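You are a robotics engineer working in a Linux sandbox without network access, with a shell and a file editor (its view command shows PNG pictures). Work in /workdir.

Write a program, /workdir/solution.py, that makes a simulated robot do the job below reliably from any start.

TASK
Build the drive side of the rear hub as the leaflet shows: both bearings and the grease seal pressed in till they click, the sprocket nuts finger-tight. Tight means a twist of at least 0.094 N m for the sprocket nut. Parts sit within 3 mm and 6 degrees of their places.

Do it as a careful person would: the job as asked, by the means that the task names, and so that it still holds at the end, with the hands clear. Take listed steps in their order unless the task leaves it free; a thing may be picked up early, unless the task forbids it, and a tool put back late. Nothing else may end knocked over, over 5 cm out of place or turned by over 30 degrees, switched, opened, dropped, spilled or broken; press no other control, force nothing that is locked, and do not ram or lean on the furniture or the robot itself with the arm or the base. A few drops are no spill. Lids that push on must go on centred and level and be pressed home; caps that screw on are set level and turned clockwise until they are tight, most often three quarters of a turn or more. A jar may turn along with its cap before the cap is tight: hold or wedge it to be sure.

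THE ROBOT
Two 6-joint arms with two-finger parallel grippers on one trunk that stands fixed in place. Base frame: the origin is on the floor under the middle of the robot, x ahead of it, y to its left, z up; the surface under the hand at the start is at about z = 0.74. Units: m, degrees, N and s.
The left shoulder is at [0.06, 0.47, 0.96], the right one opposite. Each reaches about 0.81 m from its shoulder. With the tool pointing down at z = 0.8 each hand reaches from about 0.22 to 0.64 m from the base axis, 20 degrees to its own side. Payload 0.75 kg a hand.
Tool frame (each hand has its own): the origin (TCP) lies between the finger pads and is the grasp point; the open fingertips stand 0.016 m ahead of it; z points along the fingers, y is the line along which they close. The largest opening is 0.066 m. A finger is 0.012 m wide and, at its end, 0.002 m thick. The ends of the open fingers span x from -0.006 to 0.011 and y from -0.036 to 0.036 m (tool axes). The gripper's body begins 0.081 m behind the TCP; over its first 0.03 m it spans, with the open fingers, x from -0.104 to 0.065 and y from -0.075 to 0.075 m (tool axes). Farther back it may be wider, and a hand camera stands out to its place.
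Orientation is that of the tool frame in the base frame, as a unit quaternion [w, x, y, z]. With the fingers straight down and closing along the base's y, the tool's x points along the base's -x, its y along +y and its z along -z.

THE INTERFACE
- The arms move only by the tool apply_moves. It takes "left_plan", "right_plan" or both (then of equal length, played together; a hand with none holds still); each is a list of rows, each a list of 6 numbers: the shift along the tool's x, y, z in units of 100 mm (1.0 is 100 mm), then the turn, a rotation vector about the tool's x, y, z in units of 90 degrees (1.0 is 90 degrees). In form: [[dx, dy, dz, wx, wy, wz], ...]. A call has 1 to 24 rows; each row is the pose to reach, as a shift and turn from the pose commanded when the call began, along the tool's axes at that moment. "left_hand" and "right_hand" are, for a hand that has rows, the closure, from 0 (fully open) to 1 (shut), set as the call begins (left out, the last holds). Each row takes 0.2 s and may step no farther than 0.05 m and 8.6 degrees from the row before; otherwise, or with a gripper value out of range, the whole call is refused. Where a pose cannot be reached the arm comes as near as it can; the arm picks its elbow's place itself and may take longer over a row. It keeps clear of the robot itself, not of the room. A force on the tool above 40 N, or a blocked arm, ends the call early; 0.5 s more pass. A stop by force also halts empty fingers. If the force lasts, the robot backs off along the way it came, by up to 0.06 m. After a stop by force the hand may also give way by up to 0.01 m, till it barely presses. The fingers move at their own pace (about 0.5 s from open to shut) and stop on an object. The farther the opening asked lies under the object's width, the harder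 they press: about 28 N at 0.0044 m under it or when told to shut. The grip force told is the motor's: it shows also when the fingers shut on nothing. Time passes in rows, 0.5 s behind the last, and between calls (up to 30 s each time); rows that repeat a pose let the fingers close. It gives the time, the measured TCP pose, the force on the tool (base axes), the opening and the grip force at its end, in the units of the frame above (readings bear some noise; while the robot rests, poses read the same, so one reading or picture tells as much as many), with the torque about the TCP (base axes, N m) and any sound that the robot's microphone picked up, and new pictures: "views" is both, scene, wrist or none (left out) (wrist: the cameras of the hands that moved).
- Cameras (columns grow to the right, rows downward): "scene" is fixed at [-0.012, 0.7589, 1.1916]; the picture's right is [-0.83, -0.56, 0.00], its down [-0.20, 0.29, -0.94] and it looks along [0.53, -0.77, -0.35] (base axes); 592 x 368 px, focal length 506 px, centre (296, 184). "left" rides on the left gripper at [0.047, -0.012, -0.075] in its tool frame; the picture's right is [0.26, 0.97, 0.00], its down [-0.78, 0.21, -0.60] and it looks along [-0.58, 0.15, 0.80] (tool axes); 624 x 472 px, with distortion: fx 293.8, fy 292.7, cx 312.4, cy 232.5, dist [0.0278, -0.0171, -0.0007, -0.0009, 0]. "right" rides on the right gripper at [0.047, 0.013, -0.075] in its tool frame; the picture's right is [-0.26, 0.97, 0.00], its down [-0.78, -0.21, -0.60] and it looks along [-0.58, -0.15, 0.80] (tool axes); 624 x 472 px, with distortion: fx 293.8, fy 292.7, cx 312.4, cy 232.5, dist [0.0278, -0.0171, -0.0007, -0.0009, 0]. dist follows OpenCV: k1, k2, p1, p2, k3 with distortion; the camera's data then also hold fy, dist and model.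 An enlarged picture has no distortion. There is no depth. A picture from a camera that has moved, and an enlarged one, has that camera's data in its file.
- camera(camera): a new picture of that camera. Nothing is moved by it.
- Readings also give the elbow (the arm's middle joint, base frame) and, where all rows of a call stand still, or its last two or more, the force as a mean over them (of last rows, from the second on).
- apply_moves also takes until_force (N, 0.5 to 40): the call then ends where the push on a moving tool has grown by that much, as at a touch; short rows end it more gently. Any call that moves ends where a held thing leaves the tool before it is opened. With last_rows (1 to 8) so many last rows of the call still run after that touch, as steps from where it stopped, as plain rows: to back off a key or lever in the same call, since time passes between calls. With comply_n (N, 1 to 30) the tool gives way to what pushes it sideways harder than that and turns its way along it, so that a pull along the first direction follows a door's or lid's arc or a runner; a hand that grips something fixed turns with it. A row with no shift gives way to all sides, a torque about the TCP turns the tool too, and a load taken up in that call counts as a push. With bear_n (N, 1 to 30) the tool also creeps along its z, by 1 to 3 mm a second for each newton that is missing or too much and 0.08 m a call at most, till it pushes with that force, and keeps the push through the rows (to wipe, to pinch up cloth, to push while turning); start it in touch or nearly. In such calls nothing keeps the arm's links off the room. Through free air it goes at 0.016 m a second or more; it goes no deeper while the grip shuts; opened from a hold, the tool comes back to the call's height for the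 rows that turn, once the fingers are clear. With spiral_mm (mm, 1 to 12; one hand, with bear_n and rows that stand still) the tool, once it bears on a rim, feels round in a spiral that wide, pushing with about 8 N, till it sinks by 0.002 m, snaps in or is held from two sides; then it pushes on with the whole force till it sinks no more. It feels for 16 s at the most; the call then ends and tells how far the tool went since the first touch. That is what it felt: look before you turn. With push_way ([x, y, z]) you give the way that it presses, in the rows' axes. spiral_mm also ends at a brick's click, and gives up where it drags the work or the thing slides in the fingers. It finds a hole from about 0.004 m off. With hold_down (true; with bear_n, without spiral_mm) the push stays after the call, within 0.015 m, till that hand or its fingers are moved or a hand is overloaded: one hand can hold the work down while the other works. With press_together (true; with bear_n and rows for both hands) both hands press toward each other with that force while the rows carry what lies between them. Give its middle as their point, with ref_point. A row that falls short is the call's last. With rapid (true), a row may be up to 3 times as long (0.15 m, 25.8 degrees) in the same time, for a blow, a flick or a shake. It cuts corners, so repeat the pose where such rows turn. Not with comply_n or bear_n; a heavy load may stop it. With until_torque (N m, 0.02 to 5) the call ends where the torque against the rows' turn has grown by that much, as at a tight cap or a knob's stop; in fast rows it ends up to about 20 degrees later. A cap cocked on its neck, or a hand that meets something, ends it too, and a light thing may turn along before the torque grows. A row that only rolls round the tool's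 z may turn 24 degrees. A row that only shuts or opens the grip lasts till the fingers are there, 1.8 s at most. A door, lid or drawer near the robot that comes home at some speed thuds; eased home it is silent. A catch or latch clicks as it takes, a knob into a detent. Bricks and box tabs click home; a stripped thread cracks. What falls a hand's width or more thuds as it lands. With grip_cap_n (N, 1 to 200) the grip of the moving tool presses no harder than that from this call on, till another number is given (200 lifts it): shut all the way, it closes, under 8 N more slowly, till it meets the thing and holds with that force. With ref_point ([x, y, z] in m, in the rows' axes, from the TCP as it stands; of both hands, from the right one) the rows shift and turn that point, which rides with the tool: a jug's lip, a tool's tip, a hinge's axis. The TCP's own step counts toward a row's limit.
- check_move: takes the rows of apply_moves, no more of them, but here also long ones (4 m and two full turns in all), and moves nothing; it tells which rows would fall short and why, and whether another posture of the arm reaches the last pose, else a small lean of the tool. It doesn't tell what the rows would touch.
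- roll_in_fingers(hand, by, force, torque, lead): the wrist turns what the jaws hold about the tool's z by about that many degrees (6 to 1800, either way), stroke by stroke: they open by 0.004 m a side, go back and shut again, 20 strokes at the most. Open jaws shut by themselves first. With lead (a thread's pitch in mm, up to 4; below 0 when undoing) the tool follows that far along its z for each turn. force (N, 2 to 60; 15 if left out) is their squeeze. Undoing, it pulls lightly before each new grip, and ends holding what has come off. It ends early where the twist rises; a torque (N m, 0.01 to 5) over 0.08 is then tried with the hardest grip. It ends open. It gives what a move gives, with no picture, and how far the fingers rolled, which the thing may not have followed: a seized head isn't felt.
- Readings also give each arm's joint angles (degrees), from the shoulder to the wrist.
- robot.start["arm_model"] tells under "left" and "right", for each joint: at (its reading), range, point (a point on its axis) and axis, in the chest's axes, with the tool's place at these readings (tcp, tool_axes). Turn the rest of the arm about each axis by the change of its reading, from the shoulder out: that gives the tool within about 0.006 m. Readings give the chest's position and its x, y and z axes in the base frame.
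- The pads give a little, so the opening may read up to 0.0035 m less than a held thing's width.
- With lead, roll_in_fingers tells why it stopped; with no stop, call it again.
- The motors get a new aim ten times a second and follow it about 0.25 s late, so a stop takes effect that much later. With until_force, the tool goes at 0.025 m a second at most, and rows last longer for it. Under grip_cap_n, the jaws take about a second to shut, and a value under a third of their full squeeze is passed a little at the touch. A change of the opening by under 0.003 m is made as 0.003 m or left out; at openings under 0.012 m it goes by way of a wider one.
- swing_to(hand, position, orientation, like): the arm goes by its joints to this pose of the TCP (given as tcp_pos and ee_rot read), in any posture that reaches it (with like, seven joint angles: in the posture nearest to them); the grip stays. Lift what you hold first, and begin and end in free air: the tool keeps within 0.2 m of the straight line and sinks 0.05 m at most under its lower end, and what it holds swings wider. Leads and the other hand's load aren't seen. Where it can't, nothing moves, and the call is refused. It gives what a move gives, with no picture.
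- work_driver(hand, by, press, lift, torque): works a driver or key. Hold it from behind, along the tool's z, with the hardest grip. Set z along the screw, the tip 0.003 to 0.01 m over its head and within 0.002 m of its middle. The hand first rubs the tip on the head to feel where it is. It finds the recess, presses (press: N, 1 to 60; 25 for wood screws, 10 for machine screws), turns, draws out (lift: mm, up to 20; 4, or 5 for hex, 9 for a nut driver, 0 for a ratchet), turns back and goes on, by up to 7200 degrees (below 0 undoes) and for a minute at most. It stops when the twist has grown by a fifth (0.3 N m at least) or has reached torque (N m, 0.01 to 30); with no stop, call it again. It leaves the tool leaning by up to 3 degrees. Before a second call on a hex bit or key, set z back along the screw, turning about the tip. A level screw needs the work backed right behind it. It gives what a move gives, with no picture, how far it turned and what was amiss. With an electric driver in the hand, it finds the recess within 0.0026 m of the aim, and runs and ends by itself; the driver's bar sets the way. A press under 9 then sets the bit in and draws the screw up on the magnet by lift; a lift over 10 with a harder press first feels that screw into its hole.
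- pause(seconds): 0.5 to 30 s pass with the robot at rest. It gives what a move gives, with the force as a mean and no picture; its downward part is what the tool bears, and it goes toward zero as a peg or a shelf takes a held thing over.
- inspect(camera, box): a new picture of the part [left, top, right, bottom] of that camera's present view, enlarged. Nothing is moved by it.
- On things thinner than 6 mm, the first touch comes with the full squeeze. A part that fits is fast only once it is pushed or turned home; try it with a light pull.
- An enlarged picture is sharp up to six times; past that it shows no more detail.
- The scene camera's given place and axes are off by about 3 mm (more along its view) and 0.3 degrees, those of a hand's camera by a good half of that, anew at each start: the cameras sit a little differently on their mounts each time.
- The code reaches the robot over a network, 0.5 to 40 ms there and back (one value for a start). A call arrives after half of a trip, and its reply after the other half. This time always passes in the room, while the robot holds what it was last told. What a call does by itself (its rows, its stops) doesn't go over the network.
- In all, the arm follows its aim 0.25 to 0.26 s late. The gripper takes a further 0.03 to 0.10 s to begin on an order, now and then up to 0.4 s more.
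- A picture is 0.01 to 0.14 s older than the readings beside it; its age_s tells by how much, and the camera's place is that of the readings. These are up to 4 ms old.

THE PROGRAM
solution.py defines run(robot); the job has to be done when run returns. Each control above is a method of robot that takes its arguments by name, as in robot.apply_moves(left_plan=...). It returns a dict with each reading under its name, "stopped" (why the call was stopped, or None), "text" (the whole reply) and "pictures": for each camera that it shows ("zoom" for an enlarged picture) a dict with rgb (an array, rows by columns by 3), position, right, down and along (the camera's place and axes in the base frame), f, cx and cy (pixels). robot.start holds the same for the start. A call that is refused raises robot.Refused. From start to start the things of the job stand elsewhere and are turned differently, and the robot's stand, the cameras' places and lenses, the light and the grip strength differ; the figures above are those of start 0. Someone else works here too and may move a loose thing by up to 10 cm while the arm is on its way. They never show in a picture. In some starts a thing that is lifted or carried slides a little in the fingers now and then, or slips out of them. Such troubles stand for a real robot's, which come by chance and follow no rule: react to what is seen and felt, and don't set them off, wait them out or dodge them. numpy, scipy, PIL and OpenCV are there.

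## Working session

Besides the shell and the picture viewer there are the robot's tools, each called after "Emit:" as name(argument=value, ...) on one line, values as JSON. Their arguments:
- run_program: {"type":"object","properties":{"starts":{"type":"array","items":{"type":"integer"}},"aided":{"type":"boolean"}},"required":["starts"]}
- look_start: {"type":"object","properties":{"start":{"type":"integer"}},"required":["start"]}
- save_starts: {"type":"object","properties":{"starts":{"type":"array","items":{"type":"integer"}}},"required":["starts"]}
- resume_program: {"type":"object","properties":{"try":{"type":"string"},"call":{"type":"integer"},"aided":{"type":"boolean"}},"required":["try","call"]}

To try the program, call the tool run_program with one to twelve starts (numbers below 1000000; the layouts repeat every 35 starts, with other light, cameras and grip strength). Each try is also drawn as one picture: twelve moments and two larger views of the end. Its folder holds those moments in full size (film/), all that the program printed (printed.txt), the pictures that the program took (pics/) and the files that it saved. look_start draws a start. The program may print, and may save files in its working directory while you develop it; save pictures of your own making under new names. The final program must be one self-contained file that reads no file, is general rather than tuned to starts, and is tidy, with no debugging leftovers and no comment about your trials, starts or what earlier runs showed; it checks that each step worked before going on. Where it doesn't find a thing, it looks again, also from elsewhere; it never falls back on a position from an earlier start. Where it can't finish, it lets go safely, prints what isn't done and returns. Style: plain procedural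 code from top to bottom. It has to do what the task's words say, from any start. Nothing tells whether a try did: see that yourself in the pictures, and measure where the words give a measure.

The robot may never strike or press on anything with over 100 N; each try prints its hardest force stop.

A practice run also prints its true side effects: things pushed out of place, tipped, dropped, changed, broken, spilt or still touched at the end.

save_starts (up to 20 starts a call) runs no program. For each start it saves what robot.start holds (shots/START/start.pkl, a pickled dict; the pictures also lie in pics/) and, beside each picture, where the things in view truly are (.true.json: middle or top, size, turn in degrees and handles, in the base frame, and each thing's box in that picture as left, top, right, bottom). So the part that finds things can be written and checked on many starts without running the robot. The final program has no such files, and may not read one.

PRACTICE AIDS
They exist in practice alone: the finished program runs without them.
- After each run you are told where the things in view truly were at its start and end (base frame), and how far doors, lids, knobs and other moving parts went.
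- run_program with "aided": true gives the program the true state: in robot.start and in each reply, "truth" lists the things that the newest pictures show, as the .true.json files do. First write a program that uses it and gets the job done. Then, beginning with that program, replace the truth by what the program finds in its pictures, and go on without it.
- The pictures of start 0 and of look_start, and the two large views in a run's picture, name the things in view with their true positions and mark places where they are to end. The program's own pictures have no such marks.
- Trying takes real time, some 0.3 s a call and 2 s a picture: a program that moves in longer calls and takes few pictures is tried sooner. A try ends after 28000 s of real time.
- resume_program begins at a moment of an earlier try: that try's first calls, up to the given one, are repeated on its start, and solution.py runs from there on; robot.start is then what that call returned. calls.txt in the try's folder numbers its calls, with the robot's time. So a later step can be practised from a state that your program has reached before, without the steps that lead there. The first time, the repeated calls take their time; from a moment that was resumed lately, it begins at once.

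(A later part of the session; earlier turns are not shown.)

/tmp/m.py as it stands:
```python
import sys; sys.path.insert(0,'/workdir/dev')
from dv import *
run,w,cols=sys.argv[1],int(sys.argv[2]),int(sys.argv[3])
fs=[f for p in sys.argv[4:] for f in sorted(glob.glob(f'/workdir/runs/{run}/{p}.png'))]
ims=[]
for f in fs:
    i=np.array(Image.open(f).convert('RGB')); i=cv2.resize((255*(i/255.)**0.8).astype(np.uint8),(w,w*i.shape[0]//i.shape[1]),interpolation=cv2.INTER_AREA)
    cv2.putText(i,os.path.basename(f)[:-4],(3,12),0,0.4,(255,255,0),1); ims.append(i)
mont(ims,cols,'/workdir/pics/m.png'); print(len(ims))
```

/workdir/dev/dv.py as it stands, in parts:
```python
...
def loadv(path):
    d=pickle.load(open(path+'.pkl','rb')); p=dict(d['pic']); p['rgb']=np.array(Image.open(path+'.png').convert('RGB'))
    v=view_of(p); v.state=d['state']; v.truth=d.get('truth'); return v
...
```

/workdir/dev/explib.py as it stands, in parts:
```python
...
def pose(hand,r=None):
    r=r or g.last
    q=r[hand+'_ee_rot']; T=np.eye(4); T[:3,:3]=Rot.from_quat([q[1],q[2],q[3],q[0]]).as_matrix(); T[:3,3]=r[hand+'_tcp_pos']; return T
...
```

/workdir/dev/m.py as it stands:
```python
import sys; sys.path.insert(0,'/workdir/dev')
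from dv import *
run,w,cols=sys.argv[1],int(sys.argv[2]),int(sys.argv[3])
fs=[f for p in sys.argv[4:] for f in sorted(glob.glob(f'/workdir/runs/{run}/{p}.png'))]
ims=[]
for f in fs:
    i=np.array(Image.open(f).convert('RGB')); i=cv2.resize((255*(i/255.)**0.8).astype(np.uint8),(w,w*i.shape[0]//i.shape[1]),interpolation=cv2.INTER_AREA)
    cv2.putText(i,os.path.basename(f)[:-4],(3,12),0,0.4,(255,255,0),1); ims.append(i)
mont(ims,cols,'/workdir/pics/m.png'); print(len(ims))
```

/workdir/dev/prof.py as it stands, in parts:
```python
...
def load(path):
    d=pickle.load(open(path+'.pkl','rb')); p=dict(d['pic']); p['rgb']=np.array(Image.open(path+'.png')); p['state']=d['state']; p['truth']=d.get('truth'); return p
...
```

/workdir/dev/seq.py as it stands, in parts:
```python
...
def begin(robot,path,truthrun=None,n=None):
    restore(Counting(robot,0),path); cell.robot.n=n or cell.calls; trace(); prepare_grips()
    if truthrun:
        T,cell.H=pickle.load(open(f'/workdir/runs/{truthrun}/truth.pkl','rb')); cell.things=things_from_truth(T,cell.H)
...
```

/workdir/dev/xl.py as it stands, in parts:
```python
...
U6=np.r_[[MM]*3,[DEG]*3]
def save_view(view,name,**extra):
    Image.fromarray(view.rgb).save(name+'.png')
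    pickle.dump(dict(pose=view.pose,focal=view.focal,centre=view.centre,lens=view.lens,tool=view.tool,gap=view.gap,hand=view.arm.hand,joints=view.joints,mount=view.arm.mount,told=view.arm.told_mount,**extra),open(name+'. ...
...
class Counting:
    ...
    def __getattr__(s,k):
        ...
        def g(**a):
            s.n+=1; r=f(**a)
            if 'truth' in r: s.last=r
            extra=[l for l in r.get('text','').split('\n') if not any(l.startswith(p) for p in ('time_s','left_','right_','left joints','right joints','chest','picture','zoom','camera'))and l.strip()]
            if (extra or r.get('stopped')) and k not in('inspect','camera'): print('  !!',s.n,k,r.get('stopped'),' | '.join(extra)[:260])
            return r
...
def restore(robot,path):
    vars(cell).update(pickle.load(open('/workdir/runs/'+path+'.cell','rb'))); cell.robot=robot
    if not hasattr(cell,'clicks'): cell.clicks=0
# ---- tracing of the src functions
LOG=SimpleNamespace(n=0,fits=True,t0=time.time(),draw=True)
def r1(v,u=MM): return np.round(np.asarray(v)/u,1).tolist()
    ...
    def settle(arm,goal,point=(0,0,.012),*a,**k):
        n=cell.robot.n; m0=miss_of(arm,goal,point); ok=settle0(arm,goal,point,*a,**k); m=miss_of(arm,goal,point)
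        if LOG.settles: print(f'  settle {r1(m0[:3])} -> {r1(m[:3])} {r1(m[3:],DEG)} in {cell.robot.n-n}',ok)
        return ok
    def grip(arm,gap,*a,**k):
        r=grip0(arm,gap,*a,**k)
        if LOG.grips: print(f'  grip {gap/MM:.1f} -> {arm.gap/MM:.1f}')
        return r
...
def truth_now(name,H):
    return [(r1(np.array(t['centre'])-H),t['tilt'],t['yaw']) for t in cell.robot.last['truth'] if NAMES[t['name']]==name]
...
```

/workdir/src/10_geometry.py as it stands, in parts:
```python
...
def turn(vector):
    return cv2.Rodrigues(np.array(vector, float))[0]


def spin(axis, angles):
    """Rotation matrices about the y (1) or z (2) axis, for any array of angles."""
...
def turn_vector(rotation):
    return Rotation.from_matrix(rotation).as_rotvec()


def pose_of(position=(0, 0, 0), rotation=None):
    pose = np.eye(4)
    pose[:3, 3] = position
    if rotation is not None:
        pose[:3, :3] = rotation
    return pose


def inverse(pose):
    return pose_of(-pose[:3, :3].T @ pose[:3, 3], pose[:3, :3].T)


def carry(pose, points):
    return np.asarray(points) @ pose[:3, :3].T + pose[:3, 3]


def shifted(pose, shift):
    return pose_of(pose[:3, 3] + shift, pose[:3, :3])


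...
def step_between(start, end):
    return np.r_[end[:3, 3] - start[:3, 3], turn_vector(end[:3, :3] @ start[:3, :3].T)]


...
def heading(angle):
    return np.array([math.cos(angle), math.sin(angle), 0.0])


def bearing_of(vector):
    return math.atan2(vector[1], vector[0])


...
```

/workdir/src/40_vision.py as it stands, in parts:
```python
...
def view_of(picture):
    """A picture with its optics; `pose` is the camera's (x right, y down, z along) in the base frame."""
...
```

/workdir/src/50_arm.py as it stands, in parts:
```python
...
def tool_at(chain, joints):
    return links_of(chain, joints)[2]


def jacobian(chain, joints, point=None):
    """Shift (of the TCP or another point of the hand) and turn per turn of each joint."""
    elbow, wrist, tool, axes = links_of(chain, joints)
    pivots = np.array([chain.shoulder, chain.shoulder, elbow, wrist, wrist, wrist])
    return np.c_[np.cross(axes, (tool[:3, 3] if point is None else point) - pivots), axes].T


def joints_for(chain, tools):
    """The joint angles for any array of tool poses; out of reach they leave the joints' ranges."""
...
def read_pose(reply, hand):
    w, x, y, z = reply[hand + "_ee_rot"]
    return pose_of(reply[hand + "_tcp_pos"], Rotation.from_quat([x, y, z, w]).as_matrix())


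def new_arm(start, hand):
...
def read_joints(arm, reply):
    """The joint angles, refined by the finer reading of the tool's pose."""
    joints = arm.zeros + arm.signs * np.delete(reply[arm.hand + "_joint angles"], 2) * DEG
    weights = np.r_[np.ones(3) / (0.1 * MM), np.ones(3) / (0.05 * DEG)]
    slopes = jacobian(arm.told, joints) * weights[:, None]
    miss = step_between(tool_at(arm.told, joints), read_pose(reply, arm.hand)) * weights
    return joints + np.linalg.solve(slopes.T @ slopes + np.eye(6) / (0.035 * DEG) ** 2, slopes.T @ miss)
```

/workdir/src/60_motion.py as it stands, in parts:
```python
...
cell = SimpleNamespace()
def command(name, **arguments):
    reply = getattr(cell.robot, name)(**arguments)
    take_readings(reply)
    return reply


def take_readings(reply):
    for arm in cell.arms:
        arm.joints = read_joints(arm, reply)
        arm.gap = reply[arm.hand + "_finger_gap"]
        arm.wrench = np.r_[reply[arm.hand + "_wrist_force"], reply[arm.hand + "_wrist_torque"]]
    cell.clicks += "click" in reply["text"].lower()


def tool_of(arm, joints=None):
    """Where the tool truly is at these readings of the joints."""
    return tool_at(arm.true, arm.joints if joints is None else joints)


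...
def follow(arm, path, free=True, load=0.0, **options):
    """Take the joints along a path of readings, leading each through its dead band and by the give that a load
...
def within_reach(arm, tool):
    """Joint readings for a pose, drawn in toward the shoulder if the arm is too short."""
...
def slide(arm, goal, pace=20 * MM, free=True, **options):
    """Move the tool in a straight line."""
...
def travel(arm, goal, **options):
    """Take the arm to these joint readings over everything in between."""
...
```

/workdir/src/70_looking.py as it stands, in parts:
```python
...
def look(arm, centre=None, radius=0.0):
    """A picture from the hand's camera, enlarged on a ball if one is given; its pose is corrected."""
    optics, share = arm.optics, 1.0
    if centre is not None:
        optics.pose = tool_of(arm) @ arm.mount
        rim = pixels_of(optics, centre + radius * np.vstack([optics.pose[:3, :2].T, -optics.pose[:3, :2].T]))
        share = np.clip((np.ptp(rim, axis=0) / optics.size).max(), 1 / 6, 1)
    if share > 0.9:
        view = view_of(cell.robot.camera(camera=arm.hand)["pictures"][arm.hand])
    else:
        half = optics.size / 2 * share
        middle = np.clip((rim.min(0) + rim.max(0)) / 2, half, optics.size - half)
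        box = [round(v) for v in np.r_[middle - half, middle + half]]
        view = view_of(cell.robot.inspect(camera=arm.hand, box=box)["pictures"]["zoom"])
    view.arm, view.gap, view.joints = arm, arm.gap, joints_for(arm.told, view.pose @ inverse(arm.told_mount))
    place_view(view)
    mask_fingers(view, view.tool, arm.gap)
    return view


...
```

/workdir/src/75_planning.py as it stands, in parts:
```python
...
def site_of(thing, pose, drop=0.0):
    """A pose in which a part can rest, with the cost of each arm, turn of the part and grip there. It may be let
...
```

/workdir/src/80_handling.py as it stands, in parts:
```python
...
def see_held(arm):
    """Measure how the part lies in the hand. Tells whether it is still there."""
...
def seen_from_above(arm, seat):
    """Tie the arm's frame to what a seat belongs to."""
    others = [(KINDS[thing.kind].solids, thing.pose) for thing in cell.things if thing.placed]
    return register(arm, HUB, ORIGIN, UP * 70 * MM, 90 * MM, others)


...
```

```bash
cd /workdir; cat > dev/mnt.py <<'E'
from xl import *
for s in (0,1,2,3,4,5):
    st=pickle.load(open(f'shots/{s}/start.pkl','rb'))
    for h in HANDS:
        a=new_arm(st,h); j=read_joints(a,st); p=read_pose(st,h); c=view_of(st['pictures'][h]).pose
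        m=inverse(p)@c
        print(s,h,r1(step_between(p,tool_at(a.told,j))/U6,1),np.round(m[:3,3]/MM,1),np.round(turn_vector(m[:3,:3])/DEG,2))
restore(None,'024_start0/held'); a=cell.arms[0]; print(np.round(a.told_mount[:3,3]/MM,2),np.round(turn_vector(a.told_mount[:3,:3])/DEG,2))
print(np.round(tool_of(a)[:3,:3],2))
E
python3 dev/mnt.py; cat runs/025_start0/calls.txt | tail -12 | cut -c1-200
```

```text
0 left [0.1, -0.0, 0.1, 0.0, 0.0, 0.0] [ 46.6 -12.5 -75.9] [-31.04 -23.99  72.41]
0 right [0.1, 0.0, 0.0, 0.0, -0.0, -0.0] [ 46.4  12.9 -75.6] [-25.71 -33.51 100.86]
1 left [-0.0, -0.0, 0.0, 0.0, 0.0, 0.0] [ 47.3 -12.  -75.9] [-31.19 -24.03  72.46]
1 right [0.0, -0.0, 0.0, 0.0, 0.0, -0.0] [ 47.5  13.2 -75.5] [-25.64 -33.38 100.8 ]
2 left [0.0, 0.1, 0.1, 0.1, 0.1, -0.1] [ 47.5 -12.2 -76.3] [-31.17 -23.9   72.49]
2 right [0.0, 0.1, 0.1, -0.0, 0.0, -0.1] [ 47.9  12.3 -75.6] [-25.62 -33.36 100.84]
3 left [-0.0, 0.0, 0.0, -0.0, 0.0, 0.0] [ 46.6 -12.1 -75.8] [-30.97 -24.03  72.39]
3 right [-0.0, 0.0, 0.0, -0.0, 0.0, -0.0] [ 46.7  13.  -75.5] [-25.59 -33.4  100.81]
4 left [-0.0, 0.0, -0.1, -0.1, -0.0, -0.0] [ 46.6 -12.3 -75.6] [-31.1  -23.95  72.36]
4 right [-0.0, -0.0, -0.0, 0.0, 0.0, -0.0] [ 46.2  12.7 -75.5] [-25.59 -33.32 100.79]
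5 left [0.0, -0.1, -0.0, 0.0, 0.1, -0.0] [ 46.7 -12.4 -75.6] [-31.15 -23.87  72.53]
5 right [-0.0, 0.1, -0.1, 0.0, -0.0, -0.0] [ 47.   13.  -75.5] [-25.65 -33.31 100.91]
[ 46.79 -12.45 -75.8 ] [-31.07 -24.04  72.41]
[[ 0.57 -0.7   0.42]
 [-0.56 -0.71 -0.42]
 [ 0.6   0.   -0.8 ]]
150 174.3 s pause
151 177.8 s pause
152 177.8 s inspect
153 178.6 s apply_moves
154 179.3 s apply_moves
155 179.3 s inspect
156 179.3 s inspect
157 180.3 s pause
158 183.8 s pause
159 183.8 s inspect
160 183.8 s inspect
161 183.8 s inspect
```

```bash
cd /workdir; cat > dev/mnt.py <<'E'
from xl import *
for run,s in (('008_start16',16),('008_start14',14)):
  st=pickle.load(open(f'shots/{s}/start.pkl','rb'))
  for h in HANDS:
    a=new_arm(st,h); m0=inverse(read_pose(st,h))@view_of(st['pictures'][h]).pose
    print(run,h,'start',np.round(m0[:3,3]/MM,1))
    for f in sorted(glob.glob(f'runs/{run}/{h}*.pkl'))[:7]:
        v=loadv(f[:-4]); p=read_pose(v.state,h); m=inverse(p)@v.pose
        try: j=read_joints(a,v.state); e=r1(step_between(p,tool_at(a.told,j))/U6,1)
        except Exception as x: e=x
        print('   ',np.round(m[:3,3]/MM,1),r1(turn_vector(m[:3,:3]@m0[:3,:3].T),DEG),e)
E
python3 dev/mnt.py
```

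```text
008_start16 left start [ 47.8 -12.8 -75.6]
    [ 47.6 -12.8 -76.1] [0.0, 0.0, 0.1] [0.0, -0.0, -0.0, -0.1, 0.0, -0.0]
    [ 47.2 -12.8 -75.8] [0.0, 0.0, 0.1] [0.0, -0.0, 0.0, 0.0, 0.0, -0.1]
    [ 47.8 -12.8 -76.2] [0.0, -0.0, 0.1] [0.0, -0.1, -0.0, 0.0, -0.0, -0.0]
    [ 47.5 -12.9 -76. ] [-0.1, 0.0, -0.0] [0.1, -0.1, 0.0, 0.1, 0.0, 0.0]
    [ 47.4 -12.5 -76. ] [0.0, 0.1, 0.1] [0.0, -0.0, 0.0, -0.0, 0.1, -0.1]
    [ 46.1 -12.5 -75.5] [0.0, 0.1, 0.1] [0.0, -0.1, -0.0, 0.1, -0.0, 0.0]
    [ 46.3 -12.9 -75.8] [-0.0, 0.1, 0.0] [-0.1, 0.1, 0.0, 0.1, -0.1, 0.0]
008_start16 right start [ 47.7  12.1 -75.4]
    [ 47.5  12.6 -76.2] [-0.1, -0.0, -0.0] [0.0, 0.0, 0.0, -0.0, 0.1, 0.1]
    [ 47.3  12.9 -75.7] [-0.0, 0.0, -0.1] [0.1, 0.0, -0.0, -0.1, 0.0, 0.1]
    [ 47.9  12.9 -75.7] [0.1, 0.0, 0.0] [-0.1, -0.0, 0.0, -0.1, 0.0, -0.0]
    [ 47.9  12.4 -75.7] [0.0, 0.0, 0.1] [-0.0, -0.0, 0.0, -0.0, 0.0, -0.0]
    [ 47.3  13.3 -75.7] [0.0, -0.1, -0.0] [-0.0, -0.0, -0.0, 0.0, -0.0, -0.0]
    [ 47.   12.3 -76. ] [-0.0, -0.0, 0.0] [0.0, 0.0, 0.0, -0.0, 0.0, 0.1]
    [ 47.5  12.8 -76.2] [0.0, -0.0, -0.0] [-0.0, -0.1, 0.0, -0.0, -0.0, 0.0]
008_start14 left start [ 46.6 -12.1 -75.8]
    [ 46.6 -12.4 -75.7] [-0.1, -0.1, -0.1] [-0.1, 0.0, 0.1, 0.0, 0.0, 0.0]
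    [ 46.7 -12.  -75.8] [0.0, -0.1, -0.0] [-0.1, 0.1, 0.0, 0.0, 0.0, -0.0]
    [ 46.5 -12.  -76. ] [-0.0, -0.0, -0.0] [-0.1, 0.1, 0.0, -0.0, 0.0, 0.1]
    [ 46.6 -12.2 -76. ] [0.0, -0.1, 0.1] [-0.1, 0.1, 0.0, 0.0, -0.0, -0.0]
    [ 46.2 -12.7 -75.8] [-0.1, 0.0, -0.0] [-0.1, 0.0, 0.1, 0.0, 0.1, -0.0]
    [ 47.5 -12.  -76.2] [-0.2, -0.1, -0.0] [-0.1, 0.1, 0.0, 0.0, -0.1, 0.1]
    [ 47.9 -12.1 -76.1] [-0.2, -0.2, 0.0] [-0.0, 0.0, -0.0, 0.0, -0.1, -0.0]
008_start14 right start [ 46.4  13.2 -75.4]
    [ 46.4  12.6 -74.9] [-0.1, 0.1, -0.0] [-0.0, 0.0, 0.0, 0.0, 0.0, -0.1]
    [ 46.7  12.  -75.3] [-0.1, 0.1, 0.1] [-0.0, -0.0, -0.0, -0.0, -0.0, -0.1]
    [ 46.7  12.1 -75.1] [-0.1, 0.1, 0.0] [-0.1, 0.0, -0.0, -0.0, -0.1, -0.1]
    [ 47.   13.1 -74.9] [-0.1, -0.0, -0.1] [0.0, 0.0, 0.0, 0.0, -0.0, 0.0]
    [ 46.7  12.2 -74.8] [-0.2, 0.1, -0.0] [0.0, 0.1, -0.0, 0.0, 0.0, -0.0]
    [ 46.5  13.  -75.4] [-0.0, 0.1, -0.0] [-0.0, 0.1, 0.0, -0.0, 0.0, -0.1]
    [ 46.5  12.6 -75.2] [-0.2, -0.0, 0.0] [-0.1, -0.0, 0.0, 0.0, 0.0, -0.0]
```

```bash
cd /workdir; python3 - <<'E'
import re
p='src/70_looking.py'; s=open(p).read()
s=s.replace('''    view.arm, view.gap, view.joints = arm, arm.gap, joints_for(arm.told, view.pose @ inverse(arm.told_mount))
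''','''    if arm.read_mount is None:
        arm.read_mount = inverse(tool_at(arm.told, arm.joints)) @ view.pose
    arm.joints = joints_for(arm.told, view.pose @ inverse(arm.read_mount))
    view.arm, view.gap, view.joints = arm, arm.gap, arm.joints
''')
s=s.replace('''    """A picture from the hand's camera, enlarged on a ball if one is given; its pose is corrected."""''','''    """A picture from the hand's camera, enlarged on a ball if one is given; its pose is corrected. The places
    that later pictures give, against that of the first since a reading, show how the arm has crept."""''')
open(p,'w').write(s)
p='src/60_motion.py'; s=open(p).read()
s=s.replace('''        arm.joints = read_joints(arm, reply)
''','''        arm.joints, arm.read_mount = read_joints(arm, reply), None
''')
open(p,'w').write(s)
p='dev/xl.py'; s=open(p).read()
s=s.replace("    if not hasattr(cell,'clicks'): cell.clicks=0\n","    if not hasattr(cell,'clicks'): cell.clicks=0\n    for a in cell.arms: a.read_mount=None\n")
open(p,'w').write(s)
E
cat > solution.py <<'E'
import sys; sys.path.insert(0,'/workdir/dev')
from seq import *
def run(robot):
    begin(robot,'024_start0/held'); LOG.settles=LOG.grips=LOG.fits=False
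    arm=cell.arms[0]; kind='hub bearing'; K=KINDS[kind]; th=arm.held
    b=site_of(th,pose_of(UP*.074),13*MM); g=np.argmin([np.abs(step_between(x,inverse(arm.grasp))/U6).sum() for x in K.grips])
    best=min(range(len(K.turns)),key=lambda t:b.cost[0,t,g]); goal=b.pose@K.turns[best]
    foot=np.r_[0,0,.074]
    T=lambda z,o=(0,0): shifted(goal,np.r_[np.array(o)*MM,z*MM-foot[2]])@inverse(arm.grasp)
    P=lambda: carry(arm.grasp@inverse(goal),foot); at=lambda: carry(tool_of(arm),P())
    travel(arm,within_reach(arm,T(150))); g0=arm.grasp
    print('tool x',np.round(tool_of(arm)[:2,0],2),'y',np.round(tool_of(arm)[:2,1],2))
    for o in ((0,0),(.8,-.8),(-.8,.8),(.8,.8),(-.8,-.8),(0,0),(0,0)):
        settle(arm,T(137,o),P(),aside=1*MM,along=2.5*MM); seen_from_above(arm,None); see_held(arm)
        settle(arm,T(132,o),P(),aside=.5*MM,along=1.5*MM)
        out=[r1(at())]; base=within_reach(arm,T(127,o))
        for F in (0,1.5,3,4.5,6):
            follow(arm,[base],free=False,load=-F*jacobian(arm.true,base,at())[2]); see_held(arm); out.append(r1(at())+[round(step_between(g0,arm.grasp)[4]/DEG,1)])
            if at()[2]<.123: break
        print(o,*out,truth_now(kind,cell.H)[0])
        follow(arm,[arm.joints],free=False); slide(arm,T(139),pace=4*MM,free=False)
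E
```

```text
(no output)
```

Emit:
resume_program(try="024_start0", call=119, aided=true)

```text
start 0: the program crashed; ended at 161 s after 20 calls; force stops 0; side effects: hub bearing is still touched; picture: runs/026_start0/film.png
truly, at the start (base frame, m): distance tube middle [0.63, 0.356, 0.772], turned -63.0 degrees; sealing ring middle [0.6, 0.3, 0.765], turned -90.0 degrees; cush rubber middle [0.46, 0.147, 0.759], turned 121.0 degrees; cush rubber middle [0.473, 0.337, 0.759], turned -98.0 degrees; cush rubber middle [0.503, 0.24, 0.759], turned 101.0 degrees; cush rubber middle [0.393, 0.245, 0.759], turned 92.0 degrees; flanged sleeve middle [0.356, 0.146, 0.756], turned -144.0 degrees; sprocket carrier middle [0.575, -0.185, 0.769], turned -90.0 degrees; axle collar middle [0.346, 0.085, 0.759], turned 138.0 degrees; rear sprocket middle [0.423, -0.27, 0.762], turned -90.0 degrees; hub bearing middle [0.643, 0.251, 0.755], turned 49.0 degrees; carrier bearing middle [0.657, -0.305, 0.753], turned -119.0 degrees; grease seal middle [0.517, -0.301, 0.753], turned 2.0 degrees; sprocket nut middle [0.404, 0.067, 0.754], turned -90.0 degrees; sprocket nut middle [0.351, -0.093, 0.754], turned -132.0 degrees; sprocket nut middle [0.561, 0.16, 0.754], turned -86.0 degrees
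truly, at the end (base frame, m): distance tube middle [0.53, 0.001, 0.798], turned -138.0 degrees; sealing ring middle [0.6, 0.3, 0.765], turned -90.0 degrees; cush rubber middle [0.46, 0.147, 0.759], turned 121.0 degrees; cush rubber middle [0.473, 0.337, 0.759], turned -98.0 degrees; cush rubber middle [0.503, 0.24, 0.759], turned 101.0 degrees; cush rubber middle [0.393, 0.245, 0.759], turned 92.0 degrees; flanged sleeve middle [0.356, 0.146, 0.756], turned -144.0 degrees; sprocket carrier middle [0.575, -0.185, 0.769], turned -90.0 degrees; axle collar middle [0.346, 0.085, 0.759], turned 138.0 degrees; rear sprocket middle [0.423, -0.27, 0.762], turned -90.0 degrees; hub bearing middle [0.53, 0.001, 0.88], turned 35.0 degrees; carrier bearing middle [0.657, -0.305, 0.753], turned -119.0 degrees; grease seal middle [0.517, -0.301, 0.753], turned 2.0 degrees; sprocket nut middle [0.404, 0.067, 0.754], turned -90.0 degrees; sprocket nut middle [0.561, 0.16, 0.754], turned -86.0 degrees; sprocket nut middle [0.577, 0.124, 0.754], turned 99.0 degrees
tool x [ 0.4 -0.7] y [-0.87 -0.5 ]
Traceback (most recent call last):
  File "solution.py", line 20, in run
    print(o,*out,truth_now(kind,cell.H)[0])
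                 ~~~~~~~~~^^^^^^^^^^^^^
  File "/workdir/dev/xl.py", line 58, in truth_now
    return [(r1(np.array(t['centre'])-H),t['tilt'],t['yaw']) for t in cell.robot.last['truth'] if NAMES[t['name']]==name]
                                                                                                  ~~~~~^^^^^^^^^^^
KeyError: 'rear hub'
```

```bash
cd /workdir; sed -i "s/if NAMES\[t\['name'\]\]==name/if NAMES.get(t['name'])==name/" dev/xl.py
```

```text
(no output)
```

Emit:
resume_program(try="024_start0", call=119, aided=true)

```text
start 0: the program ran to its end; ended at 240 s after 143 calls; force stops 2, the hardest at 40 N; side effects: hub bearing is still touched; picture: runs/027_start0/film.png
truly, at the start (base frame, m): distance tube middle [0.63, 0.356, 0.772], turned -63.0 degrees; sealing ring middle [0.6, 0.3, 0.765], turned -90.0 degrees; cush rubber middle [0.46, 0.147, 0.759], turned 121.0 degrees; cush rubber middle [0.473, 0.337, 0.759], turned -98.0 degrees; cush rubber middle [0.503, 0.24, 0.759], turned 101.0 degrees; cush rubber middle [0.393, 0.245, 0.759], turned 92.0 degrees; flanged sleeve middle [0.356, 0.146, 0.756], turned -144.0 degrees; sprocket carrier middle [0.575, -0.185, 0.769], turned -90.0 degrees; axle collar middle [0.346, 0.085, 0.759], turned 138.0 degrees; rear sprocket middle [0.423, -0.27, 0.762], turned -90.0 degrees; hub bearing middle [0.643, 0.251, 0.755], turned 49.0 degrees; carrier bearing middle [0.657, -0.305, 0.753], turned -119.0 degrees; grease seal middle [0.517, -0.301, 0.753], turned 2.0 degrees; sprocket nut middle [0.404, 0.067, 0.754], turned -90.0 degrees; sprocket nut middle [0.351, -0.093, 0.754], turned -132.0 degrees; sprocket nut middle [0.561, 0.16, 0.754], turned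 -86.0 degrees
truly, at the end (base frame, m): distance tube middle [0.534, -0.003, 0.798], turned -138.0 degrees; sealing ring middle [0.6, 0.3, 0.765], turned -90.0 degrees; cush rubber middle [0.46, 0.147, 0.759], turned 121.0 degrees; cush rubber middle [0.473, 0.337, 0.759], turned -98.0 degrees; cush rubber middle [0.503, 0.24, 0.759], turned 101.0 degrees; cush rubber middle [0.393, 0.245, 0.759], turned 92.0 degrees; flanged sleeve middle [0.356, 0.146, 0.756], turned -144.0 degrees; sprocket carrier middle [0.575, -0.185, 0.769], turned -90.0 degrees; axle collar middle [0.346, 0.085, 0.759], turned 138.0 degrees; rear sprocket middle [0.423, -0.27, 0.762], turned -90.0 degrees; hub bearing middle [0.523, 0.016, 0.909], turned 33.0 degrees; carrier bearing middle [0.657, -0.305, 0.753], turned -119.0 degrees; grease seal middle [0.517, -0.301, 0.753], turned 2.0 degrees; sprocket nut middle [0.404, 0.067, 0.754], turned -90.0 degrees; sprocket nut middle [0.351, -0.093, 0.754], turned -132.0 degrees; sprocket nut middle [0.561, 0.16, 0.754], turned -86.0 degrees
11.3] [1.7, 2.7, 129.5, 11.3] ([1.0, 4.0, 134.0], 1, 36.0)
(-0.8, -0.8) [-2.5, -1.4, 133.7] [0.5, -2.7, 138.5, 12.5] [-1.0, -1.1, 131.3, 12.4] [-2.4, 0.4, 127.1, 13.2] [-1.5, 0.5, 127.8, 13.9] [-2.6, 3.4, 129.9, 13.9] ([-3.0, 3.0, 139.0], 2, 36.0)
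  !! 236 apply_moves stopped in row 1 (left hand): the force on the tool passed its limit at 40 N (the readings are from after the stop); the commanded pose is now the measured one stops so far: 1, the hardest at 40 N | stopped in row 1 (left hand): the force on the tool passed its limit at 40 N (the readings are from after the stop); the commanded pose is now the measured one
  !! 237 apply_moves stopped in row 2 (left hand): the force on the tool passed its limit at 40 N (the readings are from after the stop); the commanded pose is now the measured one stops so far: 2, the hardest at 40 N | stopped in row 2 (left hand): the force on the tool passed its limit at 40 N (the readings are from after the stop); the commanded pose is now the measured one
(0, 0) [-33.7, 20.2, 77.6] [-10.8, 9.6, 89.0, 13.9] ([-10.0, 9.0, 113.0], 89, 30.0)
  !! 239 apply_moves None stops so far: 2, the hardest at 40 N
  !! 240 apply_moves None stops so far: 2, the hardest at 40 N
  !! 241 apply_moves None stops so far: 2, the hardest at 40 N
  !! 242 apply_moves None stops so far: 2, the hardest at 40 N
  !! 243 apply_moves None stops so far: 2, the hardest at 40 N
  !! 244 apply_moves None stops so far: 2, the hardest at 40 N
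  !! 245 apply_moves None stops so far: 2, the hardest at 40 N
  !! 246 apply_moves None stops so far: 2, the hardest at 40 N
  !! 247 apply_moves None stops so far: 2, the hardest at 40 N
  !! 248 apply_moves None stops so far: 2, the hardest at 40 N
  !! 251 apply_moves None stops so far: 2, the hardest at 40 N
  !! 252 apply_moves None stops so far: 2, the hardest at 40 N
  !! 253 apply_moves None stops so far: 2, the hardest at 40 N
  !! 254 apply_moves None stops so far: 2, the hardest at 40 N
  !! 255 apply_moves None stops so far: 2, the hardest at 40 N
  !! 256 apply_moves None stops so far: 2, the hardest at 40 N
  !! 257 apply_moves None stops so far: 2, the hardest at 40 N
  !! 258 apply_moves None stops so far: 2, the hardest at 40 N
  !! 259 apply_moves None stops so far: 2, the hardest at 40 N
(0, 0) [-31.2, 27.9, 59.2] [-3.7, 16.5, 115.9, 13.9] ([-9.0, 21.0, 133.0], 94, 32.0)
  !! 261 apply_moves None stops so far: 2, the hardest at 40 N
  !! 262 apply_moves None stops so far: 2, the hardest at 40 N
```

```bash
cd /workdir; grep -v '!!' runs/027_start0/printed.txt | cut -c1-260; sed -i "s/'picture','zoom','camera'))/'picture','zoom','camera','stops so far'))/; s/' | '.join(extra)\[:260\]/' | '.join(extra)[:160]/; s/print('  !!',s.n,k,r.get('stopped'),/print('  !!',s.n,k,/" dev/xl.py
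```

```text
tool x [ 0.4 -0.7] y [-0.87 -0.5 ]
(0, 0) [0.2, 0.1, 133.4] [0.9, 0.2, 128.3, -0.0] [0.6, 0.3, 127.9, -0.1] [-0.3, 0.0, 127.1, 0.1] [-0.3, 0.1, 127.1, 0.6] [-0.3, -0.4, 123.4, 6.5] ([0.0, 1.0, 128.0], 6, 35.0)
(0.8, -0.8) [1.1, -0.5, 132.7] [0.6, -0.1, 127.0, 3.5] [0.3, -0.2, 126.8, 3.1] [0.1, 0.0, 126.6, 3.1] [-0.5, 0.6, 124.2, 3.0] [-0.6, 0.6, 124.1, 3.1] ([0.0, 0.0, 129.0], 4, 35.0)
(-0.8, 0.8) [-1.5, 0.4, 131.0] [-0.3, 1.5, 129.5, 4.6] [-0.1, 1.5, 128.3, 4.6] [0.0, 1.7, 128.1, 4.7] [0.1, 1.2, 127.2, 8.9] [0.1, 1.2, 127.0, 10.3] ([-1.0, 1.0, 131.0], 5, 36.0)
(0.8, 0.8) [1.3, 0.3, 133.0] [1.0, 0.1, 133.4, 11.4] [1.9, 1.1, 133.2, 11.4] [1.4, 2.4, 132.5, 11.3] [1.6, 3.2, 131.6, 11.3] [1.7, 2.7, 129.5, 11.3] ([1.0, 4.0, 134.0], 1, 36.0)
(-0.8, -0.8) [-2.5, -1.4, 133.7] [0.5, -2.7, 138.5, 12.5] [-1.0, -1.1, 131.3, 12.4] [-2.4, 0.4, 127.1, 13.2] [-1.5, 0.5, 127.8, 13.9] [-2.6, 3.4, 129.9, 13.9] ([-3.0, 3.0, 139.0], 2, 36.0)
(0, 0) [-33.7, 20.2, 77.6] [-10.8, 9.6, 89.0, 13.9] ([-10.0, 9.0, 113.0], 89, 30.0)
(0, 0) [-31.2, 27.9, 59.2] [-3.7, 16.5, 115.9, 13.9] ([-9.0, 21.0, 133.0], 94, 32.0)
```

View /workdir/runs/027_start0/film.png

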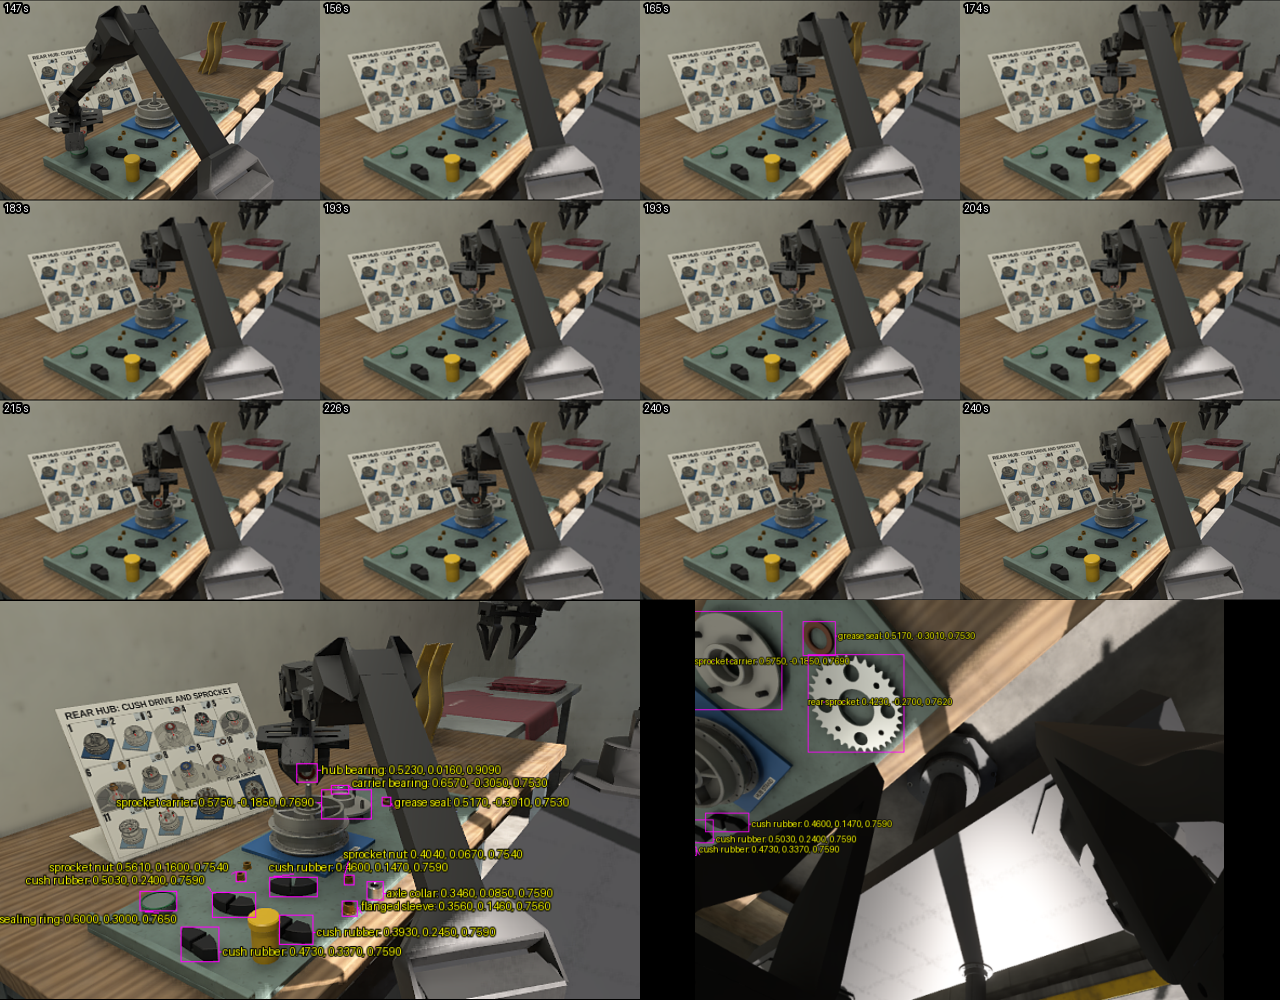

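```bash
cd /workdir
cat > solution.py <<'E'
import sys; sys.path.insert(0,'/workdir/dev')
from seq import *
def run(robot):
    begin(robot,'024_start0/held'); LOG.settles=LOG.grips=LOG.fits=False
    arm=cell.arms[0]; kind='hub bearing'; K=KINDS[kind]; th=arm.held
    b=site_of(th,pose_of(UP*.074),13*MM); g=np.argmin([np.abs(step_between(x,inverse(arm.grasp))/U6).sum() for x in K.grips])
    best=min(range(len(K.turns)),key=lambda t:b.cost[0,t,g]); goal=b.pose@K.turns[best]
    foot=np.r_[0,0,.074]
    T=lambda z,o=(0,0): shifted(goal,np.r_[np.array(o)*MM,z*MM-foot[2]])@inverse(arm.grasp)
    P=lambda: carry(arm.grasp@inverse(goal),foot); at=lambda: carry(tool_of(arm),P())
    def snap(): LOG.n+=1; save_view(look(arm,UP*.12,.04),f'f{LOG.n:03d}'); return truth_now(kind,cell.H)[0]
    travel(arm,within_reach(arm,T(150)))
    for o in ((.5,-.8),(-.5,.8),(.9,.5),(.8,-1.3),(-.8,1.3),(0,0)):
        settle(arm,T(137,o),P(),aside=1*MM,along=2.5*MM); seen_from_above(arm,None); see_held(arm)
        settle(arm,T(130.5,o),P(),aside=.4*MM,along=1.5*MM); a=r1(at()); t0=snap()
        grip(arm,41*MM); t1=snap(); print(o,a,t0,'->',t1)
        if t1[0][2]>100:
            command('pause',seconds=2); print('   later',snap()); break
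        arm.held=None; th.pose=shifted(goal,UP*(t1[0][2]-80)*MM); grip(arm,45*MM)
        tool=th.pose@K.grips[g]; slide(arm,shifted(tool,UP*.006),pace=5*MM); settle(arm,tool,aside=.8*MM,along=.8*MM); grip(arm,0)
        arm.held,arm.grasp=th,inverse(tool_of(arm))@th.pose; see_held(arm)
        slide(arm,T(140),pace=4*MM,free=False); print('   up',see_held(arm),r1(at()),r1(step_between(K.grips[g],inverse(arm.grasp))/U6,1),snap())
        if at()[2]<.131 or np.abs(step_between(K.grips[g],inverse(arm.grasp))[3:]).max()>6*DEG: break
E
```

```text
(no output)
```

Emit:
resume_program(try="024_start0", call=119, aided=true)

```text
start 0: the program ran to its end; ended at 165 s after 21 calls; force stops 0; side effects: none; picture: runs/028_start0/film.png
truly, at the start (base frame, m): distance tube middle [0.63, 0.356, 0.772], turned -63.0 degrees; sealing ring middle [0.6, 0.3, 0.765], turned -90.0 degrees; cush rubber middle [0.46, 0.147, 0.759], turned 121.0 degrees; cush rubber middle [0.473, 0.337, 0.759], turned -98.0 degrees; cush rubber middle [0.503, 0.24, 0.759], turned 101.0 degrees; cush rubber middle [0.393, 0.245, 0.759], turned 92.0 degrees; flanged sleeve middle [0.356, 0.146, 0.756], turned -144.0 degrees; sprocket carrier middle [0.575, -0.185, 0.769], turned -90.0 degrees; axle collar middle [0.346, 0.085, 0.759], turned 138.0 degrees; rear sprocket middle [0.423, -0.27, 0.762], turned -90.0 degrees; hub bearing middle [0.643, 0.251, 0.755], turned 49.0 degrees; carrier bearing middle [0.657, -0.305, 0.753], turned -119.0 degrees; grease seal middle [0.517, -0.301, 0.753], turned 2.0 degrees; sprocket nut middle [0.404, 0.067, 0.754], turned -90.0 degrees; sprocket nut middle [0.351, -0.093, 0.754], turned -132.0 degrees; sprocket nut middle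 [0.561, 0.16, 0.754], turned -86.0 degrees
truly, at the end (base frame, m): sealing ring middle [0.6, 0.3, 0.765], turned -90.0 degrees; cush rubber middle [0.46, 0.147, 0.759], turned 121.0 degrees; cush rubber middle [0.473, 0.337, 0.759], turned -98.0 degrees; cush rubber middle [0.503, 0.24, 0.759], turned 101.0 degrees; cush rubber middle [0.393, 0.245, 0.759], turned 92.0 degrees; flanged sleeve middle [0.356, 0.146, 0.756], turned -144.0 degrees; sprocket carrier middle [0.575, -0.185, 0.769], turned -90.0 degrees; axle collar middle [0.346, 0.085, 0.759], turned 138.0 degrees; rear sprocket middle [0.423, -0.27, 0.762], turned -90.0 degrees; hub bearing middle [0.531, -0.001, 0.878], turned 35.0 degrees; carrier bearing middle [0.657, -0.305, 0.753], turned -119.0 degrees; grease seal middle [0.517, -0.301, 0.753], turned 2.0 degrees; sprocket nut middle [0.404, 0.067, 0.754], turned -90.0 degrees; sprocket nut middle [0.561, 0.16, 0.754], turned -86.0 degrees; sprocket nut middle [0.577, 0.124, 0.754], turned 99.0 degrees; rear hub middle [0.53, 0.0, 0.813], turned -90.0 degrees
(0.5, -0.8) [0.9, -1.2, 132.6] ([1.0, -1.0, 138.0], 0, 34.0) -> ([1.0, -1.0, 129.0], 13, 35.0)
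   later ([1.0, -1.0, 129.0], 13, 35.0)
```

```bash
cd /workdir; python3 dev/m.py 028_start0 620 2 'f00[12]'
```

```text
2
```

View /workdir/pics/m.png

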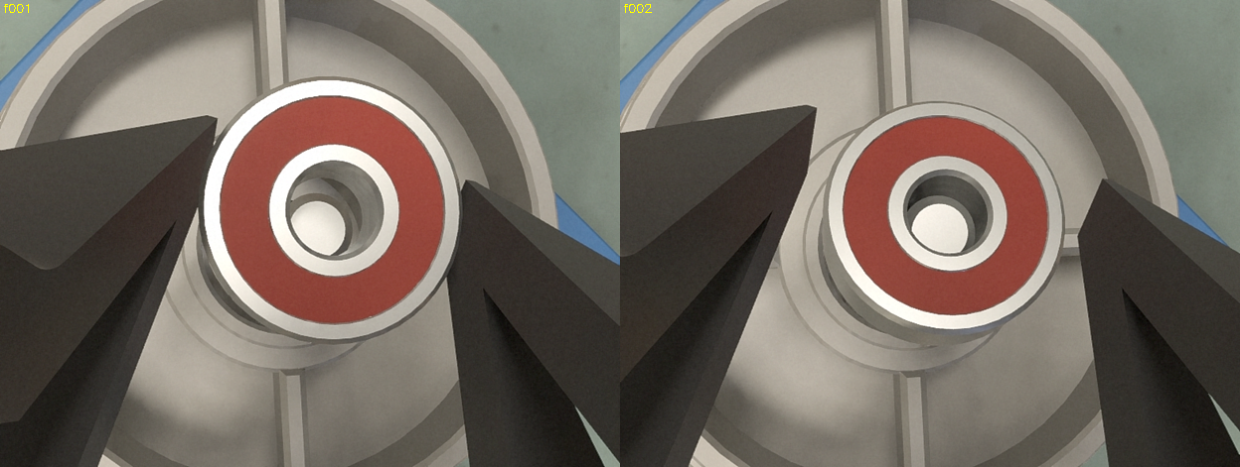

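```bash
cd /workdir; cat > solution.py <<'E'
import sys; sys.path.insert(0,'/workdir/dev')
from seq import *
def run(robot):
    begin(robot,'024_start0/held'); LOG.settles=LOG.grips=LOG.fits=False
    arm=cell.arms[0]; kind='hub bearing'; K=KINDS[kind]; th=arm.held
    b=site_of(th,pose_of(UP*.074),13*MM); g=np.argmin([np.abs(step_between(x,inverse(arm.grasp))/U6).sum() for x in K.grips])
    best=min(range(len(K.turns)),key=lambda t:b.cost[0,t,g]); goal=b.pose@K.turns[best]; g0=arm.grasp
    out_=heading(bearing_of(-arm.true.shoulder)); side=np.cross(UP,out_)
    def T(z,r=0,t=0,tw=0,tilt=0,gr=None):
        p=pose_of((r*out_+t*side+z*UP)*MM,turn(-side*tilt*DEG)@spin(2,tw*DEG))@shifted(goal,-UP*.074)
        return p@inverse(arm.grasp if gr is None else gr)
    P=lambda: carry(arm.grasp@inverse(goal),UP*.074)
    at=lambda: np.array([out_,side,UP])@carry(tool_of(arm),P())
    piv=lambda: round(step_between(g0,arm.grasp)[4]/DEG,1)
    travel(arm,within_reach(arm,T(150)))
    offs=[(0,0),(.8,0),(-.8,0),(0,.8),(0,-.8),(.7,.7)]
    for o in offs:
      for var in 'ABC':
        settle(arm,T(137,*o),P(),aside=1*MM,along=2.5*MM); seen_from_above(arm,None); see_held(arm); n=cell.robot.n
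        if var=='C':
            slide(arm,T(133,o[0]-1.2,o[1],tilt=10)); settle(arm,T(132,o[0]-1.2,o[1],tilt=10),P(),aside=.6*MM,along=1.5*MM)
            path=[T(z,o[0]+r,o[1],tilt=tl) for z,r,tl in ((130,-1.2,10),(128,-1.2,10),(126,-1.2,10),(124,-1,10),(123,0,10),(122.5,1,10),(122,1.5,10),(121.5,1.5,8),(121,1.5,6),(120,1,4),(119,1,2),(118,.5,0),(117,0,-1),(116,0,0))]
        else:
            settle(arm,T(132,*o),P(),aside=.6*MM,along=1.5*MM)
            zs=np.r_[130,128,np.linspace(126.5,121.5,18)]; ph=np.r_[0,0,np.arange(1,19)*60*DEG]
            path=[T(z,o[0]+(var=='B')*1.8*math.sin(p),o[1],tw=7*math.sin(p)) for z,p in zip(zs,ph)]
        a=r1(at()); follow(arm,[within_reach(arm,p) for p in path],free=False); see_held(arm); e=r1(at()); tl=truth_now(kind,cell.H)[0][1]; p1=piv()
        deep=None
        if at()[2]<.1255:
            slide(arm,T(113),pace=3*MM,free=False); deep=r1(at())[2]
            if deep<119 and abs(p1)>2: slide(arm,T(deep,gr=g0),free=False); see_held(arm)
        print(var,o,a,'->',e,'tilt',tl,'piv',p1,'deep',deep,piv(),cell.robot.n-n)
        slide(arm,T(141),pace=4*MM,free=False)
        if not see_held(arm) or abs(piv())>9 or at()[2]<.131: print('stop',piv(),r1(at())); return
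E
```

```text
(no output)
```

Emit:
resume_program(try="024_start0", call=119, aided=true)

```text
start 0: the program ran to its end; ended at 366 s after 243 calls; force stops 0; side effects: hub bearing is still touched; picture: runs/029_start0/film.png
truly, at the start (base frame, m): distance tube middle [0.63, 0.356, 0.772], turned -63.0 degrees; sealing ring middle [0.6, 0.3, 0.765], turned -90.0 degrees; cush rubber middle [0.46, 0.147, 0.759], turned 121.0 degrees; cush rubber middle [0.473, 0.337, 0.759], turned -98.0 degrees; cush rubber middle [0.503, 0.24, 0.759], turned 101.0 degrees; cush rubber middle [0.393, 0.245, 0.759], turned 92.0 degrees; flanged sleeve middle [0.356, 0.146, 0.756], turned -144.0 degrees; sprocket carrier middle [0.575, -0.185, 0.769], turned -90.0 degrees; axle collar middle [0.346, 0.085, 0.759], turned 138.0 degrees; rear sprocket middle [0.423, -0.27, 0.762], turned -90.0 degrees; hub bearing middle [0.643, 0.251, 0.755], turned 49.0 degrees; carrier bearing middle [0.657, -0.305, 0.753], turned -119.0 degrees; grease seal middle [0.517, -0.301, 0.753], turned 2.0 degrees; sprocket nut middle [0.404, 0.067, 0.754], turned -90.0 degrees; sprocket nut middle [0.351, -0.093, 0.754], turned -132.0 degrees; sprocket nut middle [0.561, 0.16, 0.754], turned -86.0 degrees
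truly, at the end (base frame, m): sealing ring middle [0.6, 0.3, 0.765], turned -90.0 degrees; cush rubber middle [0.46, 0.147, 0.759], turned 121.0 degrees; cush rubber middle [0.473, 0.337, 0.759], turned -98.0 degrees; cush rubber middle [0.503, 0.24, 0.759], turned 101.0 degrees; cush rubber middle [0.393, 0.245, 0.759], turned 92.0 degrees; flanged sleeve middle [0.356, 0.146, 0.756], turned -144.0 degrees; sprocket carrier middle [0.575, -0.185, 0.769], turned -90.0 degrees; axle collar middle [0.346, 0.085, 0.759], turned 138.0 degrees; rear sprocket middle [0.423, -0.27, 0.762], turned -90.0 degrees; hub bearing middle [0.529, 0.001, 0.896], turned 39.0 degrees; carrier bearing middle [0.657, -0.305, 0.753], turned -119.0 degrees; grease seal middle [0.517, -0.301, 0.753], turned 2.0 degrees; sprocket nut middle [0.404, 0.067, 0.754], turned -90.0 degrees; sprocket nut middle [0.561, 0.16, 0.754], turned -86.0 degrees; sprocket nut middle [0.577, 0.124, 0.754], turned 99.0 degrees; rear hub middle [0.53, 0.0, 0.813], turned -90.0 degrees
A (0, 0) [-0.5, -0.2, 131.5] -> [-0.1, 0.0, 122.2] tilt 0 piv -0.1 deep 115.3 -0.1 6
B (0, 0) [0.4, -0.3, 132.3] -> [-0.7, -0.2, 120.6] tilt 2 piv -2.7 deep 113.3 -2.8 6
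C (0, 0) [-1.1, 0.5, 131.8] -> [-0.3, -0.0, 115.7] tilt 2 piv -5.0 deep 115.6 -4.4 6
A (0.8, 0) [1.0, -0.3, 131.0] -> [0.2, -0.2, 118.6] tilt 1 piv -4.9 deep 116.9 -4.0 7
B (0.8, 0) [1.1, 0.2, 130.9] -> [-0.0, -0.0, 119.6] tilt 3 piv -6.6 deep 117.8 -6.3 8
C (0.8, 0) [-0.2, 0.0, 133.2] -> [-0.0, 0.1, 119.2] tilt 3 piv -9.2 deep 114.1 -4.2 7
A (-0.8, 0) [-0.6, 0.1, 131.9] -> [-0.4, 0.0, 119.9] tilt 0 piv -3.9 deep 112.8 -2.7 10
B (-0.8, 0) [-0.6, 0.0, 131.0] -> [-0.3, -0.0, 122.7] tilt 1 piv -3.3 deep 115.3 -2.8 9
C (-0.8, 0) [-1.4, 0.0, 133.4] -> [-0.2, -0.3, 117.3] tilt 2 piv -4.1 deep 113.5 -3.4 11
A (0, 0.8) [-0.4, 1.1, 131.3] -> [-0.2, -0.2, 123.0] tilt 1 piv -4.5 deep 113.9 -3.0 8
B (0, 0.8) [0.4, 0.9, 133.5] -> [-0.2, -0.2, 119.8] tilt 2 piv -4.5 deep 117.0 -4.4 6
C (0, 0.8) [-1.0, 1.2, 132.5] -> [-0.2, -0.1, 118.4] tilt 2 piv -6.7 deep 115.4 -5.3 7
A (0, -0.8) [-0.6, -0.8, 132.2] -> [-0.0, -0.1, 117.6] tilt 0 piv -5.2 deep 114.3 -1.6 6
B (0, -0.8) [-0.3, -0.5, 132.9] -> [-0.1, 0.0, 119.8] tilt 1 piv -1.2 deep 119.7 -1.2 10
C (0, -0.8) [-2.0, -0.3, 132.3] -> [-0.3, 0.4, 119.1] tilt 3 piv -6.0 deep 117.4 -5.4 14
A (0.7, 0.7) [0.5, 0.6, 131.8] -> [-0.3, -0.1, 116.5] tilt 1 piv -4.7 deep 113.1 -1.4 6
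B (0.7, 0.7) [1.0, 0.9, 132.9] -> [-0.7, -0.1, 117.2] tilt 1 piv -0.5 deep 111.8 -0.5 5
C (0.7, 0.7) [-0.7, 0.9, 132.3] -> [3.2, -0.7, 125.3] tilt 15 piv 2.4 deep 124.7 2.4 7
stop 2.4 [0.6, -0.1, 140.5]
```

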